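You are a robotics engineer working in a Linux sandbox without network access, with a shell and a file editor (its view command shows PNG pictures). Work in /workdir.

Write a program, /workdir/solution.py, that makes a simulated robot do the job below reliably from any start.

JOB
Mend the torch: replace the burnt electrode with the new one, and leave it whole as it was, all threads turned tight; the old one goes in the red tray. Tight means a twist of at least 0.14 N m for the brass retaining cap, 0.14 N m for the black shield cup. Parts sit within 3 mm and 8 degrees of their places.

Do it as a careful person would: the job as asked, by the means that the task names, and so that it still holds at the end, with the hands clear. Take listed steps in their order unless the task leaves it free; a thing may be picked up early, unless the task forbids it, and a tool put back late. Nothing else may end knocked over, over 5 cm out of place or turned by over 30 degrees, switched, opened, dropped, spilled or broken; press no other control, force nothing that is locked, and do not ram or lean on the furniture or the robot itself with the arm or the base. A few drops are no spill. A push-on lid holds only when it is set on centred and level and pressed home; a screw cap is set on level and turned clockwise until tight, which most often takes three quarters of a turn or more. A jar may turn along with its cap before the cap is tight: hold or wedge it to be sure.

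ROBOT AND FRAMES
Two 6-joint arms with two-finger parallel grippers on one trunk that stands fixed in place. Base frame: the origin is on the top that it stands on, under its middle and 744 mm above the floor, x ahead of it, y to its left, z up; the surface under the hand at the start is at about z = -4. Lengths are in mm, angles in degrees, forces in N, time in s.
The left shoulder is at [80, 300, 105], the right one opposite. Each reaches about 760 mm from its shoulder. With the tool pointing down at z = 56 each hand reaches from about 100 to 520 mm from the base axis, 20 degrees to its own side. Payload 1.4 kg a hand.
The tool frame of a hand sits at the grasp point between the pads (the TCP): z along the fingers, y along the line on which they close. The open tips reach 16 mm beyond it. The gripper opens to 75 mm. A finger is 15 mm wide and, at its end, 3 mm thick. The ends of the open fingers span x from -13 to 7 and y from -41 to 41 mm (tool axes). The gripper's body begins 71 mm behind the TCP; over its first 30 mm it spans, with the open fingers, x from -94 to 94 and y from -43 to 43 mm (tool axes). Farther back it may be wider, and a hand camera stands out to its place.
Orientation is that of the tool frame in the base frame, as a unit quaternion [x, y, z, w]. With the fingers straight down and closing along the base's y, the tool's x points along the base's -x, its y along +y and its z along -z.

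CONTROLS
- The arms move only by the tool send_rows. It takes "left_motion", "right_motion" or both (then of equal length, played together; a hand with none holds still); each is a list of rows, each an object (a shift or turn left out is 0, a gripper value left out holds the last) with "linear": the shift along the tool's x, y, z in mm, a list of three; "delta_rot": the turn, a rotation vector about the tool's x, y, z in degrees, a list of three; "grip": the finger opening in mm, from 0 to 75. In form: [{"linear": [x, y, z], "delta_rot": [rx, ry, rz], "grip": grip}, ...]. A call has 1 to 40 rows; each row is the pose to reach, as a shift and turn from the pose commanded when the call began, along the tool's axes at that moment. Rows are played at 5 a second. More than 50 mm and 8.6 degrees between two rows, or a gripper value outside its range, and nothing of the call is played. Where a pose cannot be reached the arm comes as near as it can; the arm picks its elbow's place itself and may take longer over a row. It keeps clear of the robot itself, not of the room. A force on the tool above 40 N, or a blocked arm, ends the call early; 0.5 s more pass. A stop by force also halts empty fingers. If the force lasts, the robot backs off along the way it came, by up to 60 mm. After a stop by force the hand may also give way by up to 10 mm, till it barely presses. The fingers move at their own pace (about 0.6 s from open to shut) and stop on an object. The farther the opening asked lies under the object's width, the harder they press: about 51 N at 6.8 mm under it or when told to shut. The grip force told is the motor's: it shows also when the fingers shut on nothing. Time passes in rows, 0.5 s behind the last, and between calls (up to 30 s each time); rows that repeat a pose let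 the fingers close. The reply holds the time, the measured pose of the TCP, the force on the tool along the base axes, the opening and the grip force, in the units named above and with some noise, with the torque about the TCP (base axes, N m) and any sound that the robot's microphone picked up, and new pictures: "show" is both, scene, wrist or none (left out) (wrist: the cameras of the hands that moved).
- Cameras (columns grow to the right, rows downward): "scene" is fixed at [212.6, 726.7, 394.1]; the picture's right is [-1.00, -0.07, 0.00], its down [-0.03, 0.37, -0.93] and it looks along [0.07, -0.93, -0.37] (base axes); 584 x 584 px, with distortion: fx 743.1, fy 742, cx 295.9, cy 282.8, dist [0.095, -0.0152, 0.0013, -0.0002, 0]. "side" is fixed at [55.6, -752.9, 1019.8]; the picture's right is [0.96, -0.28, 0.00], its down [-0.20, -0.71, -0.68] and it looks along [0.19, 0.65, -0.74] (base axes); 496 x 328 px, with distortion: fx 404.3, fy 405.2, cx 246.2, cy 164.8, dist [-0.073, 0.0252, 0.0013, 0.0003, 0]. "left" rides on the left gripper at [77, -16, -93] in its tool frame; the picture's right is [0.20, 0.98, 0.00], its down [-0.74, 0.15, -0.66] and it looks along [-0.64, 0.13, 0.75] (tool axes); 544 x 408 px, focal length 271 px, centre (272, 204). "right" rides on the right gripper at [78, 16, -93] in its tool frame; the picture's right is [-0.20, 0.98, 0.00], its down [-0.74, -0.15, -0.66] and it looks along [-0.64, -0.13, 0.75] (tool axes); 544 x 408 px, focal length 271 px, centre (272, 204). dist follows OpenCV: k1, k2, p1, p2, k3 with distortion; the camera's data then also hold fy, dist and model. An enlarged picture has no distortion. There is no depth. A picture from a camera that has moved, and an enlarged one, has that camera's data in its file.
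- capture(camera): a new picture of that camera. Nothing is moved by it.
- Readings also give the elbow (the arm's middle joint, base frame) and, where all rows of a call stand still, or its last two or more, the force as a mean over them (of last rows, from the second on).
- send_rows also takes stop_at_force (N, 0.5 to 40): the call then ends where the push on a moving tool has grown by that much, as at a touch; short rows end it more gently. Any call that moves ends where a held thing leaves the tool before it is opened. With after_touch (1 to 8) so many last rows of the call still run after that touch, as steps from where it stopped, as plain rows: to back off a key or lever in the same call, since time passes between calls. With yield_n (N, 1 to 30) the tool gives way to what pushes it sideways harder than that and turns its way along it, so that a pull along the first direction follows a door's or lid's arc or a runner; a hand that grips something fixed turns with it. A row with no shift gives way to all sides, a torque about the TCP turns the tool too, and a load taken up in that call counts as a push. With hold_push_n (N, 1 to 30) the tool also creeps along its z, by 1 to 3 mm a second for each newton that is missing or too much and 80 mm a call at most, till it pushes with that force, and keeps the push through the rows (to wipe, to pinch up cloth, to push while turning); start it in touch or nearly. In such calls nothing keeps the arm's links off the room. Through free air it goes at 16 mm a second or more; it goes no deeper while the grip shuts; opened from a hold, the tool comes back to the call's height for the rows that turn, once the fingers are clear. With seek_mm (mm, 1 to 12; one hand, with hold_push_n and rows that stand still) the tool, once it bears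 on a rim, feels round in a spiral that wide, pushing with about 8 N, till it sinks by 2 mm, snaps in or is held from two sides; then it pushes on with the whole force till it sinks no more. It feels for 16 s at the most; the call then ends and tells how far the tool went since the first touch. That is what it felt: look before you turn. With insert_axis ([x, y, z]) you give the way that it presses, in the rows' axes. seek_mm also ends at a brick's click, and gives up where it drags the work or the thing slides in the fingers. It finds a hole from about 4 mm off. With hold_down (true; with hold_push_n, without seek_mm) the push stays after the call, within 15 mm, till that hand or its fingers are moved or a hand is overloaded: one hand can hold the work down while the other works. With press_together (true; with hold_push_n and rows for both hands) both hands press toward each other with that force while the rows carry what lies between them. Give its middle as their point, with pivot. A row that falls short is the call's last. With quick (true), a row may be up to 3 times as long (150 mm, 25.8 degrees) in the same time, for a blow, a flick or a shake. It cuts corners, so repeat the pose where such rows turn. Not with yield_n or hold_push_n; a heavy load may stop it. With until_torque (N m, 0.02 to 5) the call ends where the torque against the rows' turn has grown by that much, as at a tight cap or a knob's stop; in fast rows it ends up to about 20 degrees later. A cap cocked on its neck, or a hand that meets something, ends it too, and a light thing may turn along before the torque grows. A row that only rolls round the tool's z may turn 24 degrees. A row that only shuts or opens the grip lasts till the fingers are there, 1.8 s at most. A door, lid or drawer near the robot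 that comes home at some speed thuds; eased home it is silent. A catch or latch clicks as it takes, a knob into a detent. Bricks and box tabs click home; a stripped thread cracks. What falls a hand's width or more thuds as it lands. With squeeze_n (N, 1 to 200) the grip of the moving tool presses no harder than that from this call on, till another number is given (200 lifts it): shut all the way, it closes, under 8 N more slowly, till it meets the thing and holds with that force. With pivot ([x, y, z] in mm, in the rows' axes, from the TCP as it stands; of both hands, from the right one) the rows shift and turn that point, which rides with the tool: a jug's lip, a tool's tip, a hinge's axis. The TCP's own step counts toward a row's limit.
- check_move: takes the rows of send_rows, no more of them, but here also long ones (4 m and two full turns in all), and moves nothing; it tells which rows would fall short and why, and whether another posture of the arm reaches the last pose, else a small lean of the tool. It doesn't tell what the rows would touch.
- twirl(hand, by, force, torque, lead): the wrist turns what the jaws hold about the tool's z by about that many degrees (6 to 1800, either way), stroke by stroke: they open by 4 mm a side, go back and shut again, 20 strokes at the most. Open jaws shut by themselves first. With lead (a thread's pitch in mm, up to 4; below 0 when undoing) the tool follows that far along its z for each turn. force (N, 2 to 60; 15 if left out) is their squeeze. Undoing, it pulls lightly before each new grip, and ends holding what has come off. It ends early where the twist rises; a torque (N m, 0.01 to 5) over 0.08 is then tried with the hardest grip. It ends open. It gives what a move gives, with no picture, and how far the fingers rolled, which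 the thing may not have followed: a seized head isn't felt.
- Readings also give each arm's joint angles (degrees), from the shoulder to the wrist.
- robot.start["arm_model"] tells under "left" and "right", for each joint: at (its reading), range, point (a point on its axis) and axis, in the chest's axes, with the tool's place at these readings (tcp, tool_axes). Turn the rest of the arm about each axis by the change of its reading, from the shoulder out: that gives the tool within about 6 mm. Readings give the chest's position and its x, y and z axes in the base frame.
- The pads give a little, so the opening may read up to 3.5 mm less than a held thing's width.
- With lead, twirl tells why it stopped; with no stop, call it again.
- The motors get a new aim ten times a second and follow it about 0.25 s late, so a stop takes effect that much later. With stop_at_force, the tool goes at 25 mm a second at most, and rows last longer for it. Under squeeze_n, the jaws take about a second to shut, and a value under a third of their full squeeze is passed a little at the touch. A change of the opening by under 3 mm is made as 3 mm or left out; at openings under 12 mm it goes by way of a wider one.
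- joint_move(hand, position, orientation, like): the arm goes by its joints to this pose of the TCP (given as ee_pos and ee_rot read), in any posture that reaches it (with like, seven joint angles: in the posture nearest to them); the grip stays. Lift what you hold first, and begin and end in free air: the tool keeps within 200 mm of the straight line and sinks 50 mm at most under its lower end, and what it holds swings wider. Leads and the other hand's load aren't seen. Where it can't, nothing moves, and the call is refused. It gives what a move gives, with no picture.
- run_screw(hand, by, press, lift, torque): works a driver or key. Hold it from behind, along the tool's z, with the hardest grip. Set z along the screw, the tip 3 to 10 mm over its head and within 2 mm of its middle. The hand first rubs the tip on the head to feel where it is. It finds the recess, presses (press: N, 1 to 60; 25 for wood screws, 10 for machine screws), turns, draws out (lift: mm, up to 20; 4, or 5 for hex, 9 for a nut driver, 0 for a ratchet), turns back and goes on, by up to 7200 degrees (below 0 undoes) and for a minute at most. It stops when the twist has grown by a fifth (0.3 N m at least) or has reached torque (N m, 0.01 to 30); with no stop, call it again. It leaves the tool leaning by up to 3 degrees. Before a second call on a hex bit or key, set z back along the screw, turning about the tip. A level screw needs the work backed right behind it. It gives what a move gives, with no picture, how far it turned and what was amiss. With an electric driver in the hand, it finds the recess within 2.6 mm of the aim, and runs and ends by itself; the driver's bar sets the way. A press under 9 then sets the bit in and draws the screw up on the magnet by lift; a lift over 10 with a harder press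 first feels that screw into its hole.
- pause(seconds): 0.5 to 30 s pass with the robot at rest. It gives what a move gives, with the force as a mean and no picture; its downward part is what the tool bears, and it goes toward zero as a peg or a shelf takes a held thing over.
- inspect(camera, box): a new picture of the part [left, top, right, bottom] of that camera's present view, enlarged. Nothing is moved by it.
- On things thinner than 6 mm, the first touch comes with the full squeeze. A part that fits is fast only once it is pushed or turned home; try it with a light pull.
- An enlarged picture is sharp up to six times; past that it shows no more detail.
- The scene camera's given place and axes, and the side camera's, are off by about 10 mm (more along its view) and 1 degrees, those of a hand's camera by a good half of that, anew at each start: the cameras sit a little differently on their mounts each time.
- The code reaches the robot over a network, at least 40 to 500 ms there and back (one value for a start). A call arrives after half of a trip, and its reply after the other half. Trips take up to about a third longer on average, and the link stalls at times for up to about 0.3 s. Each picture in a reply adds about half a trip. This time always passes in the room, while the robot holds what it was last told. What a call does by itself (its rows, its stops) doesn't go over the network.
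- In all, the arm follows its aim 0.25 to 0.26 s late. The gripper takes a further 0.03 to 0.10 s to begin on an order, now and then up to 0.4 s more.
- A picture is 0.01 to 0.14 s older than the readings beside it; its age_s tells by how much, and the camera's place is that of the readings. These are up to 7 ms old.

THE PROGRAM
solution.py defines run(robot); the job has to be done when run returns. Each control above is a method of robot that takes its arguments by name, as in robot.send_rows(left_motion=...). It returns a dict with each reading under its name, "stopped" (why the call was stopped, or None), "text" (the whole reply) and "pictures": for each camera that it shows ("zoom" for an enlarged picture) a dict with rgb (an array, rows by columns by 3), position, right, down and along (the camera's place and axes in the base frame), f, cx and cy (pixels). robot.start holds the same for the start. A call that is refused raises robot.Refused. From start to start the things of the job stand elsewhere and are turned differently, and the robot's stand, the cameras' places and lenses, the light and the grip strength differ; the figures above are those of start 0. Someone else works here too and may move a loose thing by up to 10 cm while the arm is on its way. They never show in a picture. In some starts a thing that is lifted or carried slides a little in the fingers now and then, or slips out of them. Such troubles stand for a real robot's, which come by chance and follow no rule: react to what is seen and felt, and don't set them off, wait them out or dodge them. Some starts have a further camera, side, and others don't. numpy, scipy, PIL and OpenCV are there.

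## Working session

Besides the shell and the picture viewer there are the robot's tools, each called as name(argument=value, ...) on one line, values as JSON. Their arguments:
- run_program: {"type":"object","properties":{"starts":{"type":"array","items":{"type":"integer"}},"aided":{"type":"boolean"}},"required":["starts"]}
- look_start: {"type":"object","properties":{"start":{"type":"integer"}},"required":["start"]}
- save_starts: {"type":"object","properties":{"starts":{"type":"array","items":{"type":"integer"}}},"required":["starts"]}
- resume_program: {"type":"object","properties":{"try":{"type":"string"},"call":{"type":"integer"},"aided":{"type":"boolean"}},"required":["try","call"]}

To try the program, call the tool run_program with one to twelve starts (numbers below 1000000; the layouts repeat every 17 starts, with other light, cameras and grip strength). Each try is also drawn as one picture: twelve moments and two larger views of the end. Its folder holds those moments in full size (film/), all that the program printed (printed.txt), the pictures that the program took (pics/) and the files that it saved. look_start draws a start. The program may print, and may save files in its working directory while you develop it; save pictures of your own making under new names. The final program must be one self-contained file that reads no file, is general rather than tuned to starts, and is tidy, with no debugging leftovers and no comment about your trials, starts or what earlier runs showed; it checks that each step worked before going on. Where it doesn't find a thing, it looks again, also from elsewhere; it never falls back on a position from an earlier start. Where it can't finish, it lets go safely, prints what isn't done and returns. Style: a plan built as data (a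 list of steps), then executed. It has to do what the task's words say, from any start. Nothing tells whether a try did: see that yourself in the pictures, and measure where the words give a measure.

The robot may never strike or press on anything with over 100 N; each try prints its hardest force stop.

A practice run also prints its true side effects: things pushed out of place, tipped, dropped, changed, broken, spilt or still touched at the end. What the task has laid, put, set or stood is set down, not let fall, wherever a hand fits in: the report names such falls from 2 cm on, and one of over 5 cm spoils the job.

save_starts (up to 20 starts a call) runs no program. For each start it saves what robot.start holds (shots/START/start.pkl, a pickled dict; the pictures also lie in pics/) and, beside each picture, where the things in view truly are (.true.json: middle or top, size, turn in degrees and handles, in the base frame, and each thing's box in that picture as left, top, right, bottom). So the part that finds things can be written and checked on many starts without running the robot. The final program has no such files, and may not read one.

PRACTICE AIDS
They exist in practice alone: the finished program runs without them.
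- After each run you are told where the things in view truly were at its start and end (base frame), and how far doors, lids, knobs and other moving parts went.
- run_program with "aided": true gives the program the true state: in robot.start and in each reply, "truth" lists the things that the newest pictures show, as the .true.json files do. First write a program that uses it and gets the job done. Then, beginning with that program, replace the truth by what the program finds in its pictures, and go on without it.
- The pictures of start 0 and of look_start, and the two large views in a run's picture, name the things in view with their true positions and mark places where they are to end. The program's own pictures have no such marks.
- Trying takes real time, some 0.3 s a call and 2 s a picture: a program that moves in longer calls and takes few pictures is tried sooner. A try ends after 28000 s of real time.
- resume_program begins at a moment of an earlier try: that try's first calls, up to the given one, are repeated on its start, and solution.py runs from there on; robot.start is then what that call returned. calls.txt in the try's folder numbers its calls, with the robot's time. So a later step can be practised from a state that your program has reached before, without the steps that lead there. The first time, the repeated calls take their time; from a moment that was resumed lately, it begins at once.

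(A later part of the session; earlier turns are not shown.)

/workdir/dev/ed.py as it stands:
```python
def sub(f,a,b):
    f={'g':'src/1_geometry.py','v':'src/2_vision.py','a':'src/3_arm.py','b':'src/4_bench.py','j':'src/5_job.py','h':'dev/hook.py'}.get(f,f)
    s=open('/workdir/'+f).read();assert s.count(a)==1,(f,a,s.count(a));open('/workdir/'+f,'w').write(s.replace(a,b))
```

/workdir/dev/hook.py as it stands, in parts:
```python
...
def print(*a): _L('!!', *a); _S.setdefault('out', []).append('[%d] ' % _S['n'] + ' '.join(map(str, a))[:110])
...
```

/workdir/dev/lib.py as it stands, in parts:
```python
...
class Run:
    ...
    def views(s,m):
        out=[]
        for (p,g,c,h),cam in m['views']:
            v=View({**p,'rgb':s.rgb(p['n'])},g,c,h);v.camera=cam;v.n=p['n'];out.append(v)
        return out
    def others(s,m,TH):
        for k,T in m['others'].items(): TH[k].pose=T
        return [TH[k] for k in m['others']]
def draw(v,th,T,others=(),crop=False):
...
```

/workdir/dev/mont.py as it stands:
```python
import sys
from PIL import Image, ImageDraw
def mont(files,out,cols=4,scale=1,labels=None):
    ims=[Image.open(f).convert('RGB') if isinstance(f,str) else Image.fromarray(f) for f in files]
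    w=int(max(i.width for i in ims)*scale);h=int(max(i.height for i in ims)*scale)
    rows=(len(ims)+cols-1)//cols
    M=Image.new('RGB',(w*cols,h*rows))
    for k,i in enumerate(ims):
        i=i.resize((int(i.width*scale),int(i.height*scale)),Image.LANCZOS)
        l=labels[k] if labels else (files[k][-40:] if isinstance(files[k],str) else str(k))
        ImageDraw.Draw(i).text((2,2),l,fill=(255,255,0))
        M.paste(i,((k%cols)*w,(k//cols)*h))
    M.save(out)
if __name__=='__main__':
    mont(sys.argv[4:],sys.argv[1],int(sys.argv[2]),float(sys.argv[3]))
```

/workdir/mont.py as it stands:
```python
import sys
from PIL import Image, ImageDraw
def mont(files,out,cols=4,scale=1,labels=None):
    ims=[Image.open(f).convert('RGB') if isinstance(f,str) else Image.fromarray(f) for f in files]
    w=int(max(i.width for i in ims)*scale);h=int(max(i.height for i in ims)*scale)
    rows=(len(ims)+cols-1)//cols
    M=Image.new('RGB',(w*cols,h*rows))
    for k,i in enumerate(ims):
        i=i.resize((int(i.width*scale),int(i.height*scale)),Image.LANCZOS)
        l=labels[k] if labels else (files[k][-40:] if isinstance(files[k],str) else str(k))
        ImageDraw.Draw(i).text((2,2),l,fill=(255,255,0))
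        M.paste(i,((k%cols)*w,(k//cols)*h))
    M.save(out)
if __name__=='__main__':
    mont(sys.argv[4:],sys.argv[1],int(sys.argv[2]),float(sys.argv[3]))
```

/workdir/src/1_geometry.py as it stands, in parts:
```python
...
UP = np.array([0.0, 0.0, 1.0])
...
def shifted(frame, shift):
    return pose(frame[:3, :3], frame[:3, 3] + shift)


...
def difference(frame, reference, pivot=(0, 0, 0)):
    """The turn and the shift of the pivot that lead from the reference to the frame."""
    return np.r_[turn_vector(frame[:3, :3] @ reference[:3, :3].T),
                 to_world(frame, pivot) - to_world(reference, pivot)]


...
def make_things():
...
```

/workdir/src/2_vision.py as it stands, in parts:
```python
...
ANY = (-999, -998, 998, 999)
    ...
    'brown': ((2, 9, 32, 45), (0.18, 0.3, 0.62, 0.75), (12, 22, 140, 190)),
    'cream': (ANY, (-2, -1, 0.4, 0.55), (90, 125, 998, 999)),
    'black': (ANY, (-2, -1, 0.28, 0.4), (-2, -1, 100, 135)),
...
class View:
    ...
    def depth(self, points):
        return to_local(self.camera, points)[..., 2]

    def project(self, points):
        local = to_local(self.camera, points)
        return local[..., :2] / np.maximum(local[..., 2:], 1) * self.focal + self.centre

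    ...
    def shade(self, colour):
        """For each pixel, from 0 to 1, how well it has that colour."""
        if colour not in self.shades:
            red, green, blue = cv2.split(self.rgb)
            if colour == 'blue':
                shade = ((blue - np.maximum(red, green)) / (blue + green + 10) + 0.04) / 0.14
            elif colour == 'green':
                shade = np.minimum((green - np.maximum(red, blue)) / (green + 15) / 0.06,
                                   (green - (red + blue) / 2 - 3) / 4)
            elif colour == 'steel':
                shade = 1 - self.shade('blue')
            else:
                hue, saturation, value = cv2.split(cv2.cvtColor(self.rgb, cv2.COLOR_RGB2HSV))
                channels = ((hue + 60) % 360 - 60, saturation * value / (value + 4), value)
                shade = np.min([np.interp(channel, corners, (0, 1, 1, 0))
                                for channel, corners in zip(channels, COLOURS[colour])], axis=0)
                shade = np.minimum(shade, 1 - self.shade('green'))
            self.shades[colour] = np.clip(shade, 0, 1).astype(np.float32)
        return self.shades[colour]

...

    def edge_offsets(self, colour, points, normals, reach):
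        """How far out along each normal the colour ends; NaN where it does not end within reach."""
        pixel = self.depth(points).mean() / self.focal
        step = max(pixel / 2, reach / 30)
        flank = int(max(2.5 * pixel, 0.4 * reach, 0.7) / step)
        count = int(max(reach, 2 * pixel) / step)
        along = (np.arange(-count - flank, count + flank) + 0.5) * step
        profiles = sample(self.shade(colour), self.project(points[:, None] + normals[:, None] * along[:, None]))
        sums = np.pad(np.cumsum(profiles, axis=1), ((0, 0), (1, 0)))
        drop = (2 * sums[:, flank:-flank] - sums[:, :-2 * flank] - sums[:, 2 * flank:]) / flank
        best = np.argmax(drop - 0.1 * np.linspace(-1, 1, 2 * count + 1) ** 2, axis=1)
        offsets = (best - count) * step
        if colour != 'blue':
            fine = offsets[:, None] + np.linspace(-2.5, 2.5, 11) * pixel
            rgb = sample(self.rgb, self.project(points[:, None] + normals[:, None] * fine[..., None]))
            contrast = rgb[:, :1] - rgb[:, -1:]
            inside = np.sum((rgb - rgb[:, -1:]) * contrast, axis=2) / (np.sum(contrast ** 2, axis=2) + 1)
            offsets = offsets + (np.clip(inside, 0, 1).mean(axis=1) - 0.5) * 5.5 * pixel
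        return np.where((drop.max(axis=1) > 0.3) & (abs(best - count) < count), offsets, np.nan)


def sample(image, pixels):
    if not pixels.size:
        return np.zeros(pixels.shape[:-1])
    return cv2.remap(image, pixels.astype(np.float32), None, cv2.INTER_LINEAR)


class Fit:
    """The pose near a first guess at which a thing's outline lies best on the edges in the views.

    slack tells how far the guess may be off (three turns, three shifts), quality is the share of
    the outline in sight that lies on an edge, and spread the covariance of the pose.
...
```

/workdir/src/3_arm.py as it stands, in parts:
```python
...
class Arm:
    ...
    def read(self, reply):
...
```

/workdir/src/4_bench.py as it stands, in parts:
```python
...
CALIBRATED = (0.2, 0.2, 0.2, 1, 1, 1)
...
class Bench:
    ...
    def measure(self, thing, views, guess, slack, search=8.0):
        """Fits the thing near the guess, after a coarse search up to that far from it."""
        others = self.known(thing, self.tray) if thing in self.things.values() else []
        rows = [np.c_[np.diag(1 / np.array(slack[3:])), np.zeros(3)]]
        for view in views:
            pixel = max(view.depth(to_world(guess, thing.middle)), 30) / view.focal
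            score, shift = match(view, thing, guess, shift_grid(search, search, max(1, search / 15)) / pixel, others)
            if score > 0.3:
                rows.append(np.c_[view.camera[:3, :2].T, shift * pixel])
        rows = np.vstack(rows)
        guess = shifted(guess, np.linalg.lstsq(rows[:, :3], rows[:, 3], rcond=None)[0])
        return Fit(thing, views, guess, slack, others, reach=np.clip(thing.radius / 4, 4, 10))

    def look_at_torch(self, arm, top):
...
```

View /workdir/v/a.png

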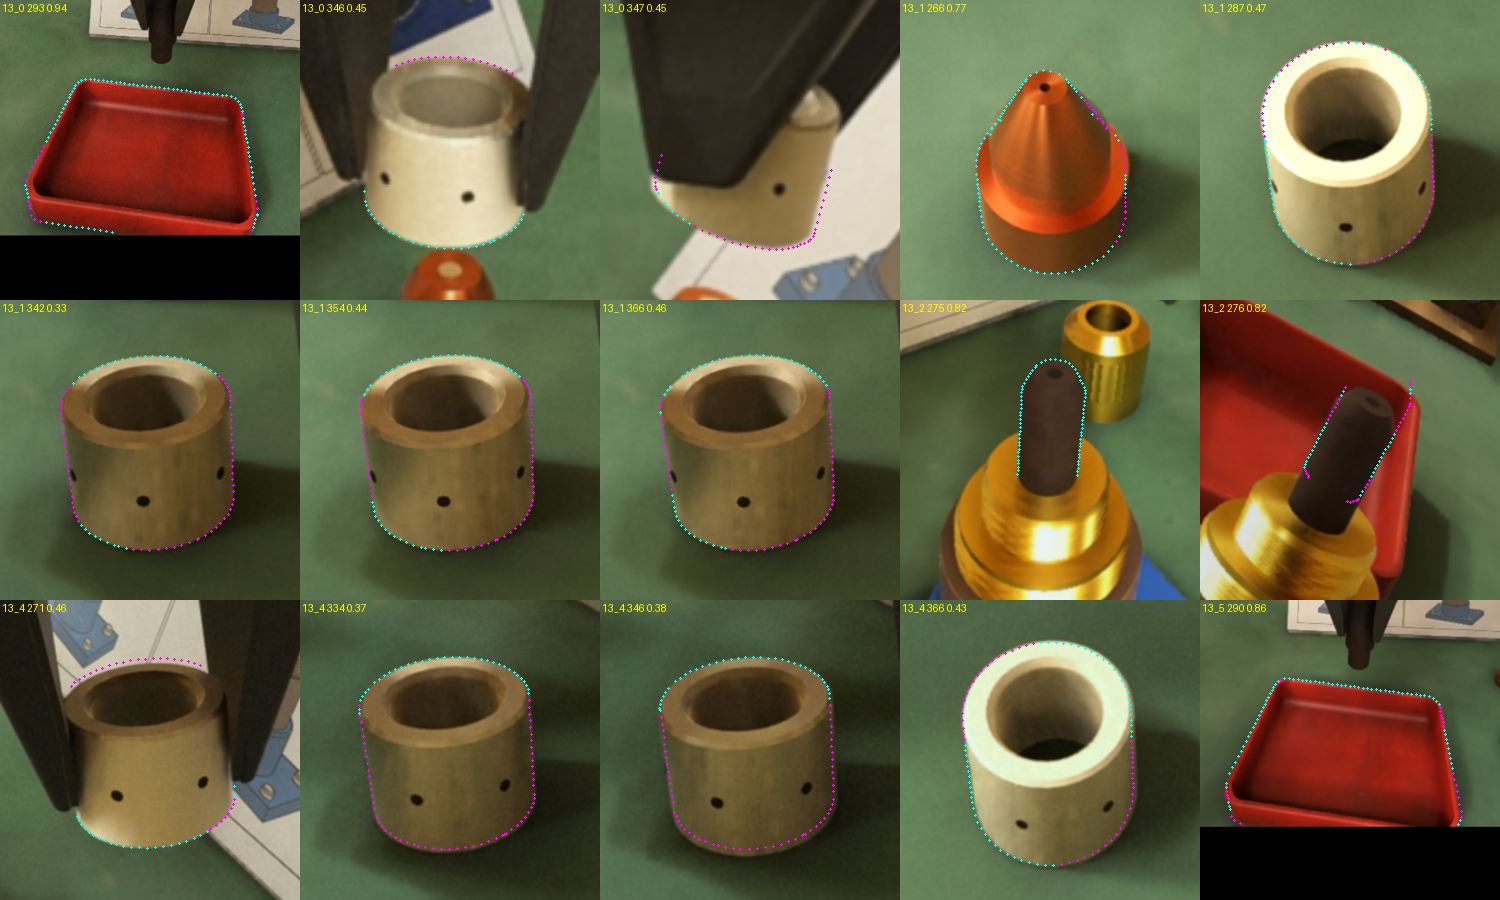

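```bash
cd /workdir && python3 - <<'E'
exec(open('dev/ed.py').read())
s=open('src/2_vision.py').read()
a=s.index("    def edge_offsets(");b=s.index("def sample(")
s=s[:a]+'''    def edge_offsets(self, colour, points, normals, reach):
        """How far out along each normal a thing of that colour ends; NaN where it does not within reach.

        The signs of an edge are that the colour ends, that the table begins, and sheer contrast.
        """
        pixel = self.depth(points).mean() / self.focal
        step = max(pixel / 2, reach / 30)
        flank = int(max(2.5 * pixel, 0.4 * reach, 0.7) / step)
        count = int(max(reach, 2 * pixel) / step)
        along = (np.arange(-count - flank, count + flank) + 0.5) * step
        pixels = self.project(points[:, None] + normals[:, None] * along[:, None])

        def flanks(image):
            sums = np.insert(np.cumsum(sample(image, pixels), axis=1), 0, 0, axis=1) / flank
            return np.array([sums[:, flank:-flank] - sums[:, :-2 * flank], sums[:, 2 * flank:] - sums[:, flank:-flank]])

        own, green, rgb = flanks(self.shade(colour)), flanks(self.shade('green')), np.log(flanks(self.rgb) + 12)
        signs = (np.maximum(own[0] - own[1], 0) + 0.5 * np.maximum(green[1] - green[0], 0)
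                 + 0.55 * np.tanh(1.5 * norm(rgb[0] - rgb[1], axis=2)) * (1 - 0.6 * green[0]))
        best = np.argmax(signs - 0.1 * np.linspace(-1, 1, 2 * count + 1) ** 2, axis=1)
        offsets = (best - count) * step
        if colour != 'blue':
            fine = offsets[:, None] + np.linspace(-2.5, 2.5, 11) * pixel
            rgb = sample(self.rgb, self.project(points[:, None] + normals[:, None] * fine[..., None]))
            contrast = rgb[:, :1] - rgb[:, -1:]
            inside = np.sum((rgb - rgb[:, -1:]) * contrast, axis=2) / (np.sum(contrast ** 2, axis=2) + 1)
            offsets = offsets + (np.clip(inside, 0, 1).mean(axis=1) - 0.5) * 5.5 * pixel
        return np.where((signs.max(axis=1) > 0.3) & (abs(best - count) < count), offsets, np.nan)


'''+s[b:]
open('src/2_vision.py','w').write(s)
sub('v',"""                shade = np.minimum((green - np.maximum(red, blue)) / (green + 15) / 0.06,
                                   (green - (red + blue) / 2 - 3) / 4)""","""                shade = np.min([(green - np.maximum(red, blue)) / (green + 15) / 0.06,
                                (green - (red + blue) / 2 - 3) / 4, (205 - red) / 20], axis=0)""")
sub('v',"'cream': (ANY, (-2, -1, 0.4, 0.55), (90, 125, 998, 999))","'cream': (ANY, (-2, -1, 0.45, 0.62), (60, 105, 998, 999))")
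sub('b',"""        guess = shifted(guess, np.linalg.lstsq(rows[:, :3], rows[:, 3], rcond=None)[0])
        return Fit(thing, views, guess, slack, others, reach=np.clip(thing.radius / 4, 4, 10))
""","""        shift = np.linalg.lstsq(rows[:, :3], rows[:, 3], rcond=None)[0]
        near = Fit(thing, views, guess, slack, others, reach=3)
        far = Fit(thing, views, shifted(guess, shift), slack, others, reach=np.clip(thing.radius / 4, 4, 10))
        return far if far.quality > near.quality + 0.03 else near
""")
E
Q=.62 python3 dev/reg.py 12_12 13_0 13_1 13_2 13_4 13_5 13_6
```

```text
burnt    free    n  7 q min/10%/med/max [0.96 0.96 0.99 0.99] mean [ 1.9 -0.5 -0.8] sd [1.  0.8 0.5]
burnt    freeT   n  7 q min/10%/med/max [0.89 0.95 1.   1.  ] mean [-0.6  0.7  0.4] sd [0.8 0.8 0.7]
burnt    held    n  7 q min/10%/med/max [0.98 0.98 0.98 1.  ] mean [-0.4 -0.5  0.3] sd [0.9 0.5 0.3]
cap      free    n 25 q min/10%/med/max [0.64 0.85 0.94 0.99] mean [ 0.8  0.3 -0.4] sd [1.  0.9 0.7]
cap      freeT   n 26 q min/10%/med/max [0.89 0.95 0.98 1.  ] mean [-0.4 -0.  -0.1] sd [0.3 0.3 0.1]
cap      held    n  7 q min/10%/med/max [0.85 0.85 0.97 1.  ] mean [-0.3  0.4 -0.2] sd [1.7 0.9 0.6]
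cap      heldT   n 12 q min/10%/med/max [0.93 0.95 0.98 1.  ] mean [-0.5  0.2 -0.3] sd [0.4 0.4 0.3]
cup      free    n 25 q min/10%/med/max [0.79 0.89 0.94 0.99] mean [ 0.1  0.8 -0.9] sd [0.7 0.9 0.4]
cup      freeT   n 26 q min/10%/med/max [0.91 0.93 0.95 0.98] mean [-0.5 -0.1 -0. ] sd [0.2 0.4 0.4]
cup      held    n  7 q min/10%/med/max [0.9  0.91 0.94 0.97] mean [ 0.3  0.5 -1. ] sd [0.9 0.6 0.5]
cup      heldT   n 24 q min/10%/med/max [0.74 0.86 0.92 0.97] mean [ 0.   0.3 -0.4] sd [0.5 0.4 0.5]
new      free    n 21 q min/10%/med/max [0.77 0.87 0.96 0.99] mean [ 0.   0.4 -0.9] sd [0.9 1.2 0.7]
new      freeT   n  7 q min/10%/med/max [0.93 0.95 0.98 0.99] mean [-0.3  0.1  0. ] sd [0.2 0.4 0.1]
new      heldT   n 14 q min/10%/med/max [0.63 0.76 0.93 0.98] mean [-0.3  0.2  0.2] sd [0.6 0.4 0.4]
nozzle   free    n 25 q min/10%/med/max [0.71 0.86 0.91 0.96] mean [ 0.4  0.7 -0.7] sd [1.  1.7 1.2]
nozzle   freeT   n 13 q min/10%/med/max [0.89 0.96 0.98 0.99] mean [-0.6  0.1 -0.1] sd [0.4 0.4 0.4]
nozzle   held    n  7 q min/10%/med/max [0.72 0.8  0.91 0.99] mean [-0.4  0.3 -0.2] sd [1.  1.7 0.9]
nozzle   heldT   n 12 q min/10%/med/max [0.83 0.87 0.9  0.93] mean [-0.5  0.1 -0.2] sd [0.4 0.3 0.5]
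ring     free    n 34 q min/10%/med/max [0.91 0.98 1.   1.  ] mean [-0.1  0.5 -1.4] sd [0.8 1.3 0.6]
ring     freeT   n 13 q min/10%/med/max [0.95 0.96 0.97 0.99] mean [-0.3  0.2  0.1] sd [0.5 0.4 0.1]
ring     held    n  7 q min/10%/med/max [0.72 0.84 1.   1.  ] mean [-0.4  0.7 -1. ] sd [1.  1.  0.4]
ring     heldT   n 12 q min/10%/med/max [0.9  0.91 0.96 1.  ] mean [-0.3  0.2  0. ] sd [0.5 0.6 0.4]
tray     free    n  6 q min/10%/med/max [0.86 0.87 0.91 0.99] mean [ 2.8 -0.4 -0.4] sd [1.2 0.9 0.9]
~cap     absentT n 13 q min/10%/med/max [0.06 0.07 0.19 0.31] mean [ 2.1  0.1 -1.9] sd [1.8 2.2 0.9]
~cup     absentT n 26 q min/10%/med/max [0.16 0.16 0.2  0.27] mean [ 1.4  0.4 -1.6] sd [1.5 2.  1.2]
~nozzle  absentT n 13 q min/10%/med/max [0.18 0.21 0.29 0.65] mean [ 0.8  1.3 -2.4] sd [2.5 2.6 5.4]
~ring    absentT n 14 q min/10%/med/max [0.19 0.25 0.34 0.49] mean [ 1.2 -0.4 -1.9] sd [2.3 2.2 3.1]
13_0 247 nozzle held q0.98 [ 0.14  4.19 -1.09]
13_0 293 tray free q0.96 [ 4.52  0.52 -0.34]
13_2 276 burnt freeT q0.89 [-2.27  2.29  2.12]
13_5 290 tray free q0.89 [ 4.12 -0.37 -0.8 ]
```

View /workdir/v/a.png

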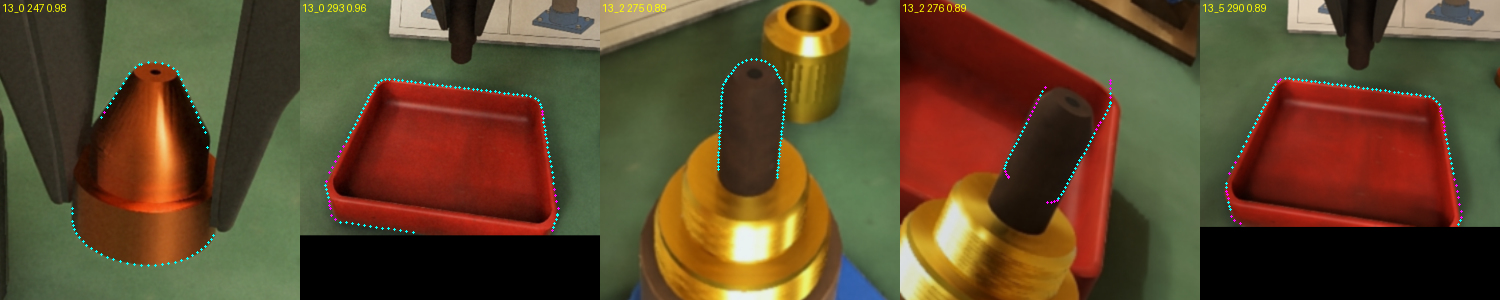

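```bash
cd /workdir && cat > dev/t7.py <<'E'
exec(open('/workdir/dev/lib.py').read())
TH=make_things();ims=[];lab=[]
for name in sys.argv[1:]:
    R=Run(name);T=R.D['poses']['torch'];out=[]
    for m in R.meas:
        for ((p,g,c,h),cam),v in zip(m['views'],R.views(m)):
            if not np.allclose(c,cam) or (name,v.n)==('13_2',276):
                v.camera=c;oth=[t for t in R.others(m,TH) if t is not TH['torch']];TH[m['thing']].pose=m['T'];oth.append(TH[m['thing']])
                f=Fit(TH['torch'],[v],T,CALIBRATED,oth,reach=3);d=difference(f.pose,T,UP*100);d0=difference(c@inv(cam)@T,T,UP*100);out.append(np.r_[f.quality,norm(d[3:])])
                if norm(d[3:])>1.8 or norm(d0[3:])>1.8 or f.quality<.7 or (name,v.n)==('13_2',276):
                    print(name,v.n,'%.2f'%f.quality,d,d0,p.get('age_s'),[(r[0],list(r[1])[0]) for r in R.rec[v.n-4:v.n-1]]);ims.append(draw(v,TH['torch'],T,oth));lab.append(name+' %d'%v.n)
    print(name,np.percentile(out,[0,50,90,100],axis=0).T)
mont(ims[:6],'/workdir/v/a.png',3,1,lab[:6])
E
python3 dev/t7.py 13_2 13_0 13_1 13_4 13_5 13_6
```

```text
13_2 276 0.28 [-0.03  0.06  0.   -2.1   1.95  1.91] [-0.  0. -0.  0. -0. -0.] 0.022 [('send_rows', 'right_motion'), ('send_rows', 'left_motion'), ('inspect', 'camera')]
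13_2 350 0.87 [ 0.23 -0.14 -0.15  1.42 -0.83 -1.29] [ 0.24 -0.13 -0.17  1.41 -0.82 -1.3 ] 0.023 [('send_rows', 'right_motion'), ('send_rows', 'right_motion'), ('send_rows', 'right_motion')]
13_2 [[0.28 0.9  0.94 0.98]
 [0.17 0.94 1.34 3.45]]
13_0 144 0.86 [-0.17 -0.2   0.01 -2.76  0.26 -2.08] [-0.12 -0.13 -0.01 -2.7   0.19 -2.02] 0.052 [('send_rows', 'left_motion'), ('send_rows', 'left_motion'), ('inspect', 'camera')]
13_0 147 0.86 [-0.16 -0.2   0.   -2.76  0.23 -2.06] [-0.12 -0.12 -0.01 -2.68  0.19 -2.03] 0.024 [('inspect', 'camera'), ('send_rows', 'left_motion'), ('inspect', 'camera')]
13_0 215 0.88 [-0.17 -0.29  0.   -2.82  0.34 -2.2 ] [-0.13 -0.19 -0.02 -2.69  0.29 -2.14] 0.041 [('send_rows', 'left_motion'), ('send_rows', 'left_motion'), ('inspect', 'camera')]
13_0 218 0.87 [-0.18 -0.28  0.   -2.82  0.33 -2.21] [-0.14 -0.19 -0.01 -2.69  0.26 -2.11] 0.043 [('inspect', 'camera'), ('send_rows', 'left_motion'), ('inspect', 'camera')]
13_0 239 0.86 [-0.18 -0.29 -0.02 -2.84  0.33 -2.14] [-0.14 -0.2  -0.02 -2.73  0.3  -2.1 ] 0.023 [('inspect', 'camera'), ('send_rows', 'left_motion'), ('inspect', 'camera')]
13_0 261 0.86 [-0.17 -0.35  0.02 -2.89  0.51 -2.28] [-0.15 -0.29 -0.01 -2.81  0.5  -2.23] 0.041 [('inspect', 'camera'), ('send_rows', 'left_motion'), ('inspect', 'camera')]
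13_0 286 0.86 [-0.18 -0.33 -0.01 -3.58  0.75 -1.91] [-0.17 -0.24 -0.02 -3.48  0.74 -1.88] 0.028 [('send_rows', 'left_motion'), ('send_rows', 'right_motion'), ('inspect', 'camera')]
13_0 315 0.89 [-0.18 -0.27  0.04 -3.57  0.74 -1.86] [-0.14 -0.19  0.03 -3.45  0.75 -1.85] 0.029 [('send_rows', 'left_motion'), ('send_rows', 'left_motion'), ('inspect', 'camera')]
13_0 330 0.86 [-0.17 -0.32 -0.   -3.53  0.77 -1.98] [-0.13 -0.25 -0.01 -3.44  0.77 -1.94] 0.025 [('send_rows', 'left_motion'), ('send_rows', 'left_motion'), ('inspect', 'camera')]
13_0 334 0.87 [-0.17 -0.33  0.01 -3.56  0.86 -1.96] [-0.12 -0.24 -0.02 -3.49  0.81 -1.9 ] 0.036 [('send_rows', 'left_motion'), ('send_rows', 'left_motion'), ('inspect', 'camera')]
13_0 347 0.87 [-0.16 -0.28 -0.   -2.39 -0.05 -2.34] [-0.11 -0.18 -0.02 -2.28 -0.07 -2.26] 0.041 [('send_rows', 'right_motion'), ('send_rows', 'left_motion'), ('inspect', 'camera')]
13_0 364 0.85 [-0.18 -0.35  0.01 -2.37  0.23 -2.54] [-0.12 -0.28 -0.02 -2.3   0.19 -2.49] 0.035 [('send_rows', 'left_motion'), ('send_rows', 'left_motion'), ('inspect', 'camera')]
13_0 367 0.88 [-0.16 -0.18 -0.06 -1.21 -1.13 -0.65] [-0.15 -0.18 -0.05 -1.13 -1.19 -0.83] 0.024 [('inspect', 'camera'), ('send_rows', 'left_motion'), ('send_rows', 'left_motion')]
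13_0 368 0.88 [-0.17 -0.35  0.02 -2.4   0.25 -2.53] [-0.13 -0.3  -0.01 -2.34  0.25 -2.5 ] 0.028 [('send_rows', 'left_motion'), ('send_rows', 'left_motion'), ('inspect', 'camera')]
13_0 378 0.89 [-0.12 -0.15 -0.09 -1.25 -1.28 -0.26] [-0.1  -0.13 -0.11 -1.2  -1.3  -0.3 ] 0.021 [('send_rows', 'left_motion'), ('send_rows', 'left_motion'), ('send_rows', 'left_motion')]
13_0 379 0.87 [-0.18 -0.24  0.02 -2.4  -0.03 -2.28] [-0.11 -0.14  0.01 -2.31 -0.13 -2.16] 0.048 [('send_rows', 'left_motion'), ('send_rows', 'left_motion'), ('inspect', 'camera')]
13_0 392 0.87 [-0.17 -0.28 -0.   -2.41  0.06 -2.4 ] [-0.12 -0.18 -0.01 -2.31  0.   -2.33] 0.032 [('send_rows', 'left_motion'), ('send_rows', 'left_motion'), ('inspect', 'camera')]
13_0 396 0.88 [-0.17 -0.29 -0.01 -2.39  0.07 -2.39] [-0.12 -0.19 -0.02 -2.3   0.01 -2.3 ] 0.03 [('send_rows', 'left_motion'), ('send_rows', 'left_motion'), ('inspect', 'camera')]
13_0 409 0.85 [-0.17 -0.22  0.06 -2.38 -0.16 -2.14] [-0.1  -0.13  0.04 -2.32 -0.23 -2.03] 0.034 [('send_rows', 'left_motion'), ('send_rows', 'left_motion'), ('inspect', 'camera')]
13_0 431 0.86 [-0.17 -0.27  0.01 -2.39  0.02 -2.43] [-0.12 -0.17 -0.02 -2.28 -0.06 -2.35] 0.048 [('send_rows', 'left_motion'), ('send_rows', 'left_motion'), ('inspect', 'camera')]
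13_0 435 0.88 [-0.15 -0.29 -0.02 -2.39  0.12 -2.47] [-0.11 -0.21 -0.02 -2.28  0.13 -2.44] 0.041 [('send_rows', 'left_motion'), ('send_rows', 'left_motion'), ('inspect', 'camera')]
13_0 496 0.89 [-0.18 -0.29 -0.01 -2.36  0.15 -2.56] [-0.09 -0.16 -0.04 -2.25 -0.   -2.41] 0.036 [('send_rows', 'left_motion'), ('send_rows', 'left_motion'), ('inspect', 'camera')]
13_0 507 0.84 [-0.11 -0.14  0.08 -2.37 -0.39 -2.03] [-0.08 -0.06  0.08 -2.31 -0.43 -1.9 ] 0.046 [('send_rows', 'left_motion'), ('send_rows', 'left_motion'), ('inspect', 'camera')]
13_0 532 0.84 [-0.16 -0.2   0.01 -2.29 -0.14 -2.4 ] [-0.11 -0.14  0.   -2.27 -0.25 -2.28] 0.039 [('send_rows', 'left_motion'), ('send_rows', 'left_motion'), ('inspect', 'camera')]
13_0 536 0.84 [-0.16 -0.19 -0.   -2.26 -0.1  -2.39] [-0.11 -0.16 -0.01 -2.25 -0.13 -2.33] 0.034 [('send_rows', 'left_motion'), ('send_rows', 'left_motion'), ('inspect', 'camera')]
13_0 593 0.75 [-0.22 -0.19  0.01 -2.37 -0.14 -2.23] [-0.15 -0.12  0.   -2.31 -0.22 -2.15] 0.03 [('send_rows', 'left_motion'), ('send_rows', 'left_motion'), ('inspect', 'camera')]
13_0 [[0.75 0.88 0.9  0.94]
 [0.27 2.48 3.63 4.16]]
13_1 147 0.89 [ 0.08  0.07 -0.06  1.2  -1.53 -0.06] [ 0.03  0.05 -0.07  1.1  -1.28  0.11] 0.094 [('send_rows', 'right_motion'), ('send_rows', 'right_motion'), ('send_rows', 'right_motion')]
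13_1 148 0.82 [ 0.09 -0.21  0.07  0.01  0.57 -1.79] [ 0.03 -0.16  0.07 -0.06  0.64 -1.72] 0.105 [('send_rows', 'right_motion'), ('send_rows', 'right_motion'), ('inspect', 'camera')]
13_1 151 0.85 [ 0.07 -0.19  0.07  0.04  0.59 -1.85] [ 0.02 -0.14  0.09 -0.02  0.65 -1.75] 0.125 [('inspect', 'camera'), ('send_rows', 'right_motion'), ('inspect', 'camera')]
13_1 221 0.90 [ 0.08 -0.02 -0.1   1.26 -1.44 -0.1 ] [ 0.06 -0.02 -0.11  1.32 -1.33 -0.25] 0.123 [('send_rows', 'right_motion'), ('send_rows', 'right_motion'), ('send_rows', 'right_motion')]
13_1 222 0.84 [ 0.07 -0.36  0.1  -0.07  0.34 -2.  ] [ 0.02 -0.22  0.11  0.    0.45 -1.94] 0.107 [('send_rows', 'right_motion'), ('send_rows', 'right_motion'), ('inspect', 'camera')]
13_1 225 0.84 [ 0.08 -0.32  0.09 -0.    0.42 -1.98] [ 0.02 -0.22  0.11  0.    0.51 -1.9 ] 0.114 [('inspect', 'camera'), ('send_rows', 'right_motion'), ('inspect', 'camera')]
13_1 246 0.81 [ 0.08 -0.31  0.09 -0.01  0.42 -1.99] [ 0.03 -0.21  0.09  0.02  0.46 -1.94] 0.107 [('inspect', 'camera'), ('send_rows', 'right_motion'), ('inspect', 'camera')]
13_1 269 0.82 [ 0.09 -0.35  0.09 -0.01  0.28 -2.13] [ 0.07 -0.29  0.1  -0.01  0.31 -2.02] 0.123 [('inspect', 'camera'), ('send_rows', 'right_motion'), ('inspect', 'camera')]
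13_1 291 0.83 [-0.13 -0.29 -0.03 -1.62 -0.31 -2.49] [-0.07 -0.16 -0.05 -1.52 -0.37 -2.39] 0.109 [('send_rows', 'right_motion'), ('send_rows', 'left_motion'), ('inspect', 'camera')]
13_1 324 0.83 [ 0.07 -0.29  0.08  0.44  0.37 -2.1 ] [ 0.07 -0.24  0.09  0.45  0.36 -2.09] 0.096 [('send_rows', 'right_motion'), ('send_rows', 'right_motion'), ('inspect', 'camera')]
13_1 334 0.81 [ 0.07 -0.35  0.11  0.4   0.42 -2.09] [ 0.04 -0.26  0.12  0.46  0.44 -2.01] 0.113 [('send_rows', 'right_motion'), ('send_rows', 'right_motion'), ('inspect', 'camera')]
13_1 338 0.83 [ 0.08 -0.43  0.11  0.37  0.34 -2.1 ] [ 0.06 -0.3   0.1   0.42  0.41 -2.03] 0.11 [('send_rows', 'right_motion'), ('send_rows', 'right_motion'), ('inspect', 'camera')]
13_1 375 0.84 [ 0.08 -0.29  0.08  0.39  0.49 -1.94] [ 0.06 -0.2   0.07  0.4   0.53 -1.87] 0.105 [('send_rows', 'right_motion'), ('send_rows', 'right_motion'), ('inspect', 'camera')]
13_1 391 0.86 [ 0.11 -0.11 -0.11  0.85 -0.65 -1.84] [ 0.09 -0.12 -0.1   0.92 -0.52 -1.99] 0.106 [('send_rows', 'right_motion'), ('send_rows', 'right_motion'), ('send_rows', 'right_motion')]
13_1 392 0.83 [ 0.1  -0.39  0.06  0.31  0.47 -1.94] [ 0.05 -0.3   0.08  0.35  0.51 -1.87] 0.118 [('send_rows', 'right_motion'), ('send_rows', 'right_motion'), ('inspect', 'camera')]
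13_1 396 0.84 [ 0.1  -0.43  0.06  0.3   0.45 -1.89] [ 0.05 -0.29  0.09  0.35  0.53 -1.82] 0.101 [('send_rows', 'right_motion'), ('send_rows', 'right_motion'), ('inspect', 'camera')]
13_1 407 0.84 [ 0.08 -0.26  0.07  0.29  0.6  -1.7 ] [ 0.06 -0.15  0.04  0.39  0.63 -1.68] 0.117 [('send_rows', 'right_motion'), ('send_rows', 'right_motion'), ('inspect', 'camera')]
13_1 421 0.81 [ 0.1  -0.33  0.09  0.3   0.49 -1.83] [ 0.06 -0.23  0.09  0.36  0.55 -1.78] 0.12 [('send_rows', 'right_motion'), ('send_rows', 'right_motion'), ('inspect', 'camera')]
13_1 425 0.81 [ 0.09 -0.32  0.09  0.31  0.54 -1.82] [ 0.05 -0.24  0.09  0.35  0.56 -1.79] 0.117 [('send_rows', 'right_motion'), ('send_rows', 'right_motion'), ('inspect', 'camera')]
13_1 461 0.86 [ 0.08 -0.36  0.09  0.35  0.5  -1.88] [ 0.04 -0.2   0.09  0.44  0.63 -1.81] 0.127 [('send_rows', 'right_motion'), ('send_rows', 'right_motion'), ('inspect', 'camera')]
13_1 465 0.86 [ 0.09 -0.34  0.09  0.35  0.53 -1.87] [ 0.05 -0.23  0.09  0.42  0.58 -1.8 ] 0.119 [('send_rows', 'right_motion'), ('send_rows', 'right_motion'), ('inspect', 'camera')]
13_1 626 0.87 [ 0.12  0.07 -0.04  1.19 -1.54 -0.23] [ 0.02  0.03 -0.08  0.94 -1.27 -0.03] 0.111 [('send_rows', 'right_motion'), ('send_rows', 'right_motion'), ('send_rows', 'right_motion')]
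13_1 [[0.81 0.86 0.89 0.93]
 [0.16 1.71 2.14 2.99]]
13_4 148 0.85 [ 0.11 -0.2   0.02  0.8   0.72 -1.67] [ 0.08 -0.09  0.03  0.84  0.75 -1.64] 0.043 [('send_rows', 'right_motion'), ('send_rows', 'right_motion'), ('inspect', 'camera')]
13_4 151 0.89 [ 0.08 -0.18  0.03  0.82  0.75 -1.66] [ 0.07 -0.05  0.04  0.86  0.76 -1.59] 0.03 [('inspect', 'camera'), ('send_rows', 'right_motion'), ('inspect', 'camera')]
13_4 220 0.80 [ 0.08 -0.22  0.05  0.76  0.6  -1.77] [ 0.06 -0.12  0.07  0.79  0.6  -1.8 ] 0.022 [('send_rows', 'right_motion'), ('send_rows', 'right_motion'), ('inspect', 'camera')]
13_4 223 0.80 [ 0.08 -0.23  0.04  0.75  0.6  -1.77] [ 0.06 -0.11  0.07  0.79  0.59 -1.79] 0.036 [('inspect', 'camera'), ('send_rows', 'right_motion'), ('inspect', 'camera')]
13_4 243 0.81 [ 0.06 -0.25  0.03  0.74  0.62 -1.81] [ 0.06 -0.15  0.05  0.75  0.6  -1.78] 0.047 [('inspect', 'camera'), ('send_rows', 'right_motion'), ('inspect', 'camera')]
13_4 263 0.81 [ 0.07 -0.31  0.05  0.68  0.54 -1.86] [ 0.07 -0.22  0.07  0.71  0.47 -1.94] 0.023 [('inspect', 'camera'), ('send_rows', 'right_motion'), ('inspect', 'camera')]
13_4 315 0.82 [ 0.07 -0.27  0.03  1.04  0.7  -1.71] [ 0.06 -0.13  0.02  1.12  0.64 -1.71] 0.037 [('send_rows', 'right_motion'), ('send_rows', 'right_motion'), ('inspect', 'camera')]
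13_4 326 0.81 [ 0.09 -0.29  0.06  1.09  0.62 -1.85] [ 0.05 -0.2   0.09  1.12  0.61 -1.83] 0.027 [('send_rows', 'right_motion'), ('send_rows', 'right_motion'), ('inspect', 'camera')]
13_4 330 0.83 [ 0.07 -0.28  0.06  1.08  0.65 -1.84] [ 0.06 -0.16  0.07  1.12  0.67 -1.84] 0.024 [('send_rows', 'right_motion'), ('send_rows', 'right_motion'), ('inspect', 'camera')]
13_4 [[0.8  0.86 0.93 0.93]
 [0.27 1.59 2.13 2.23]]
13_5 313 0.80 [ 0.02 -0.06 -0.01  1.11  0.72 -1.47] [ 0.    0.01 -0.01  1.14  0.76 -1.33] 0.029 [('send_rows', 'right_motion'), ('send_rows', 'right_motion'), ('inspect', 'camera')]
13_5 326 0.89 [ 0.1  -0.16 -0.08  0.3  -0.54 -1.78] [ 0.11 -0.15 -0.09  0.33 -0.48 -1.83] 0.037 [('send_rows', 'right_motion'), ('send_rows', 'right_motion'), ('send_rows', 'right_motion')]
13_5 327 0.82 [ 0.03 -0.08  0.02  1.05  0.8  -1.51] [ 0.02 -0.03  0.02  1.05  0.81 -1.48] 0.023 [('send_rows', 'right_motion'), ('send_rows', 'right_motion'), ('inspect', 'camera')]
13_5 331 0.84 [ 0.05 -0.05 -0.    1.04  0.77 -1.46] [ 0.02  0.    0.    1.04  0.8  -1.46] 0.024 [('send_rows', 'right_motion'), ('send_rows', 'right_motion'), ('inspect', 'camera')]
13_5 [[0.8  0.89 0.92 0.94]
 [0.15 1.12 1.57 2.01]]
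13_6 284 0.83 [ 0.14  0.02 -0.07  1.61 -0.56 -0.7 ] [ 0.1  -0.03 -0.11  1.45 -0.57 -0.71] 0.045 [('send_rows', 'right_motion'), ('send_rows', 'left_motion'), ('inspect', 'camera')]
13_6 330 0.92 [ 0.06 -0.09 -0.01 -0.81 -0.75 -1.49] [ 0.04 -0.09  0.   -0.81 -0.62 -1.6 ] 0.025 [('send_rows', 'right_motion'), ('send_rows', 'right_motion'), ('send_rows', 'right_motion')]
13_6 [[0.83 0.91 0.95 0.97]
 [0.16 1.02 1.46 1.85]]
```

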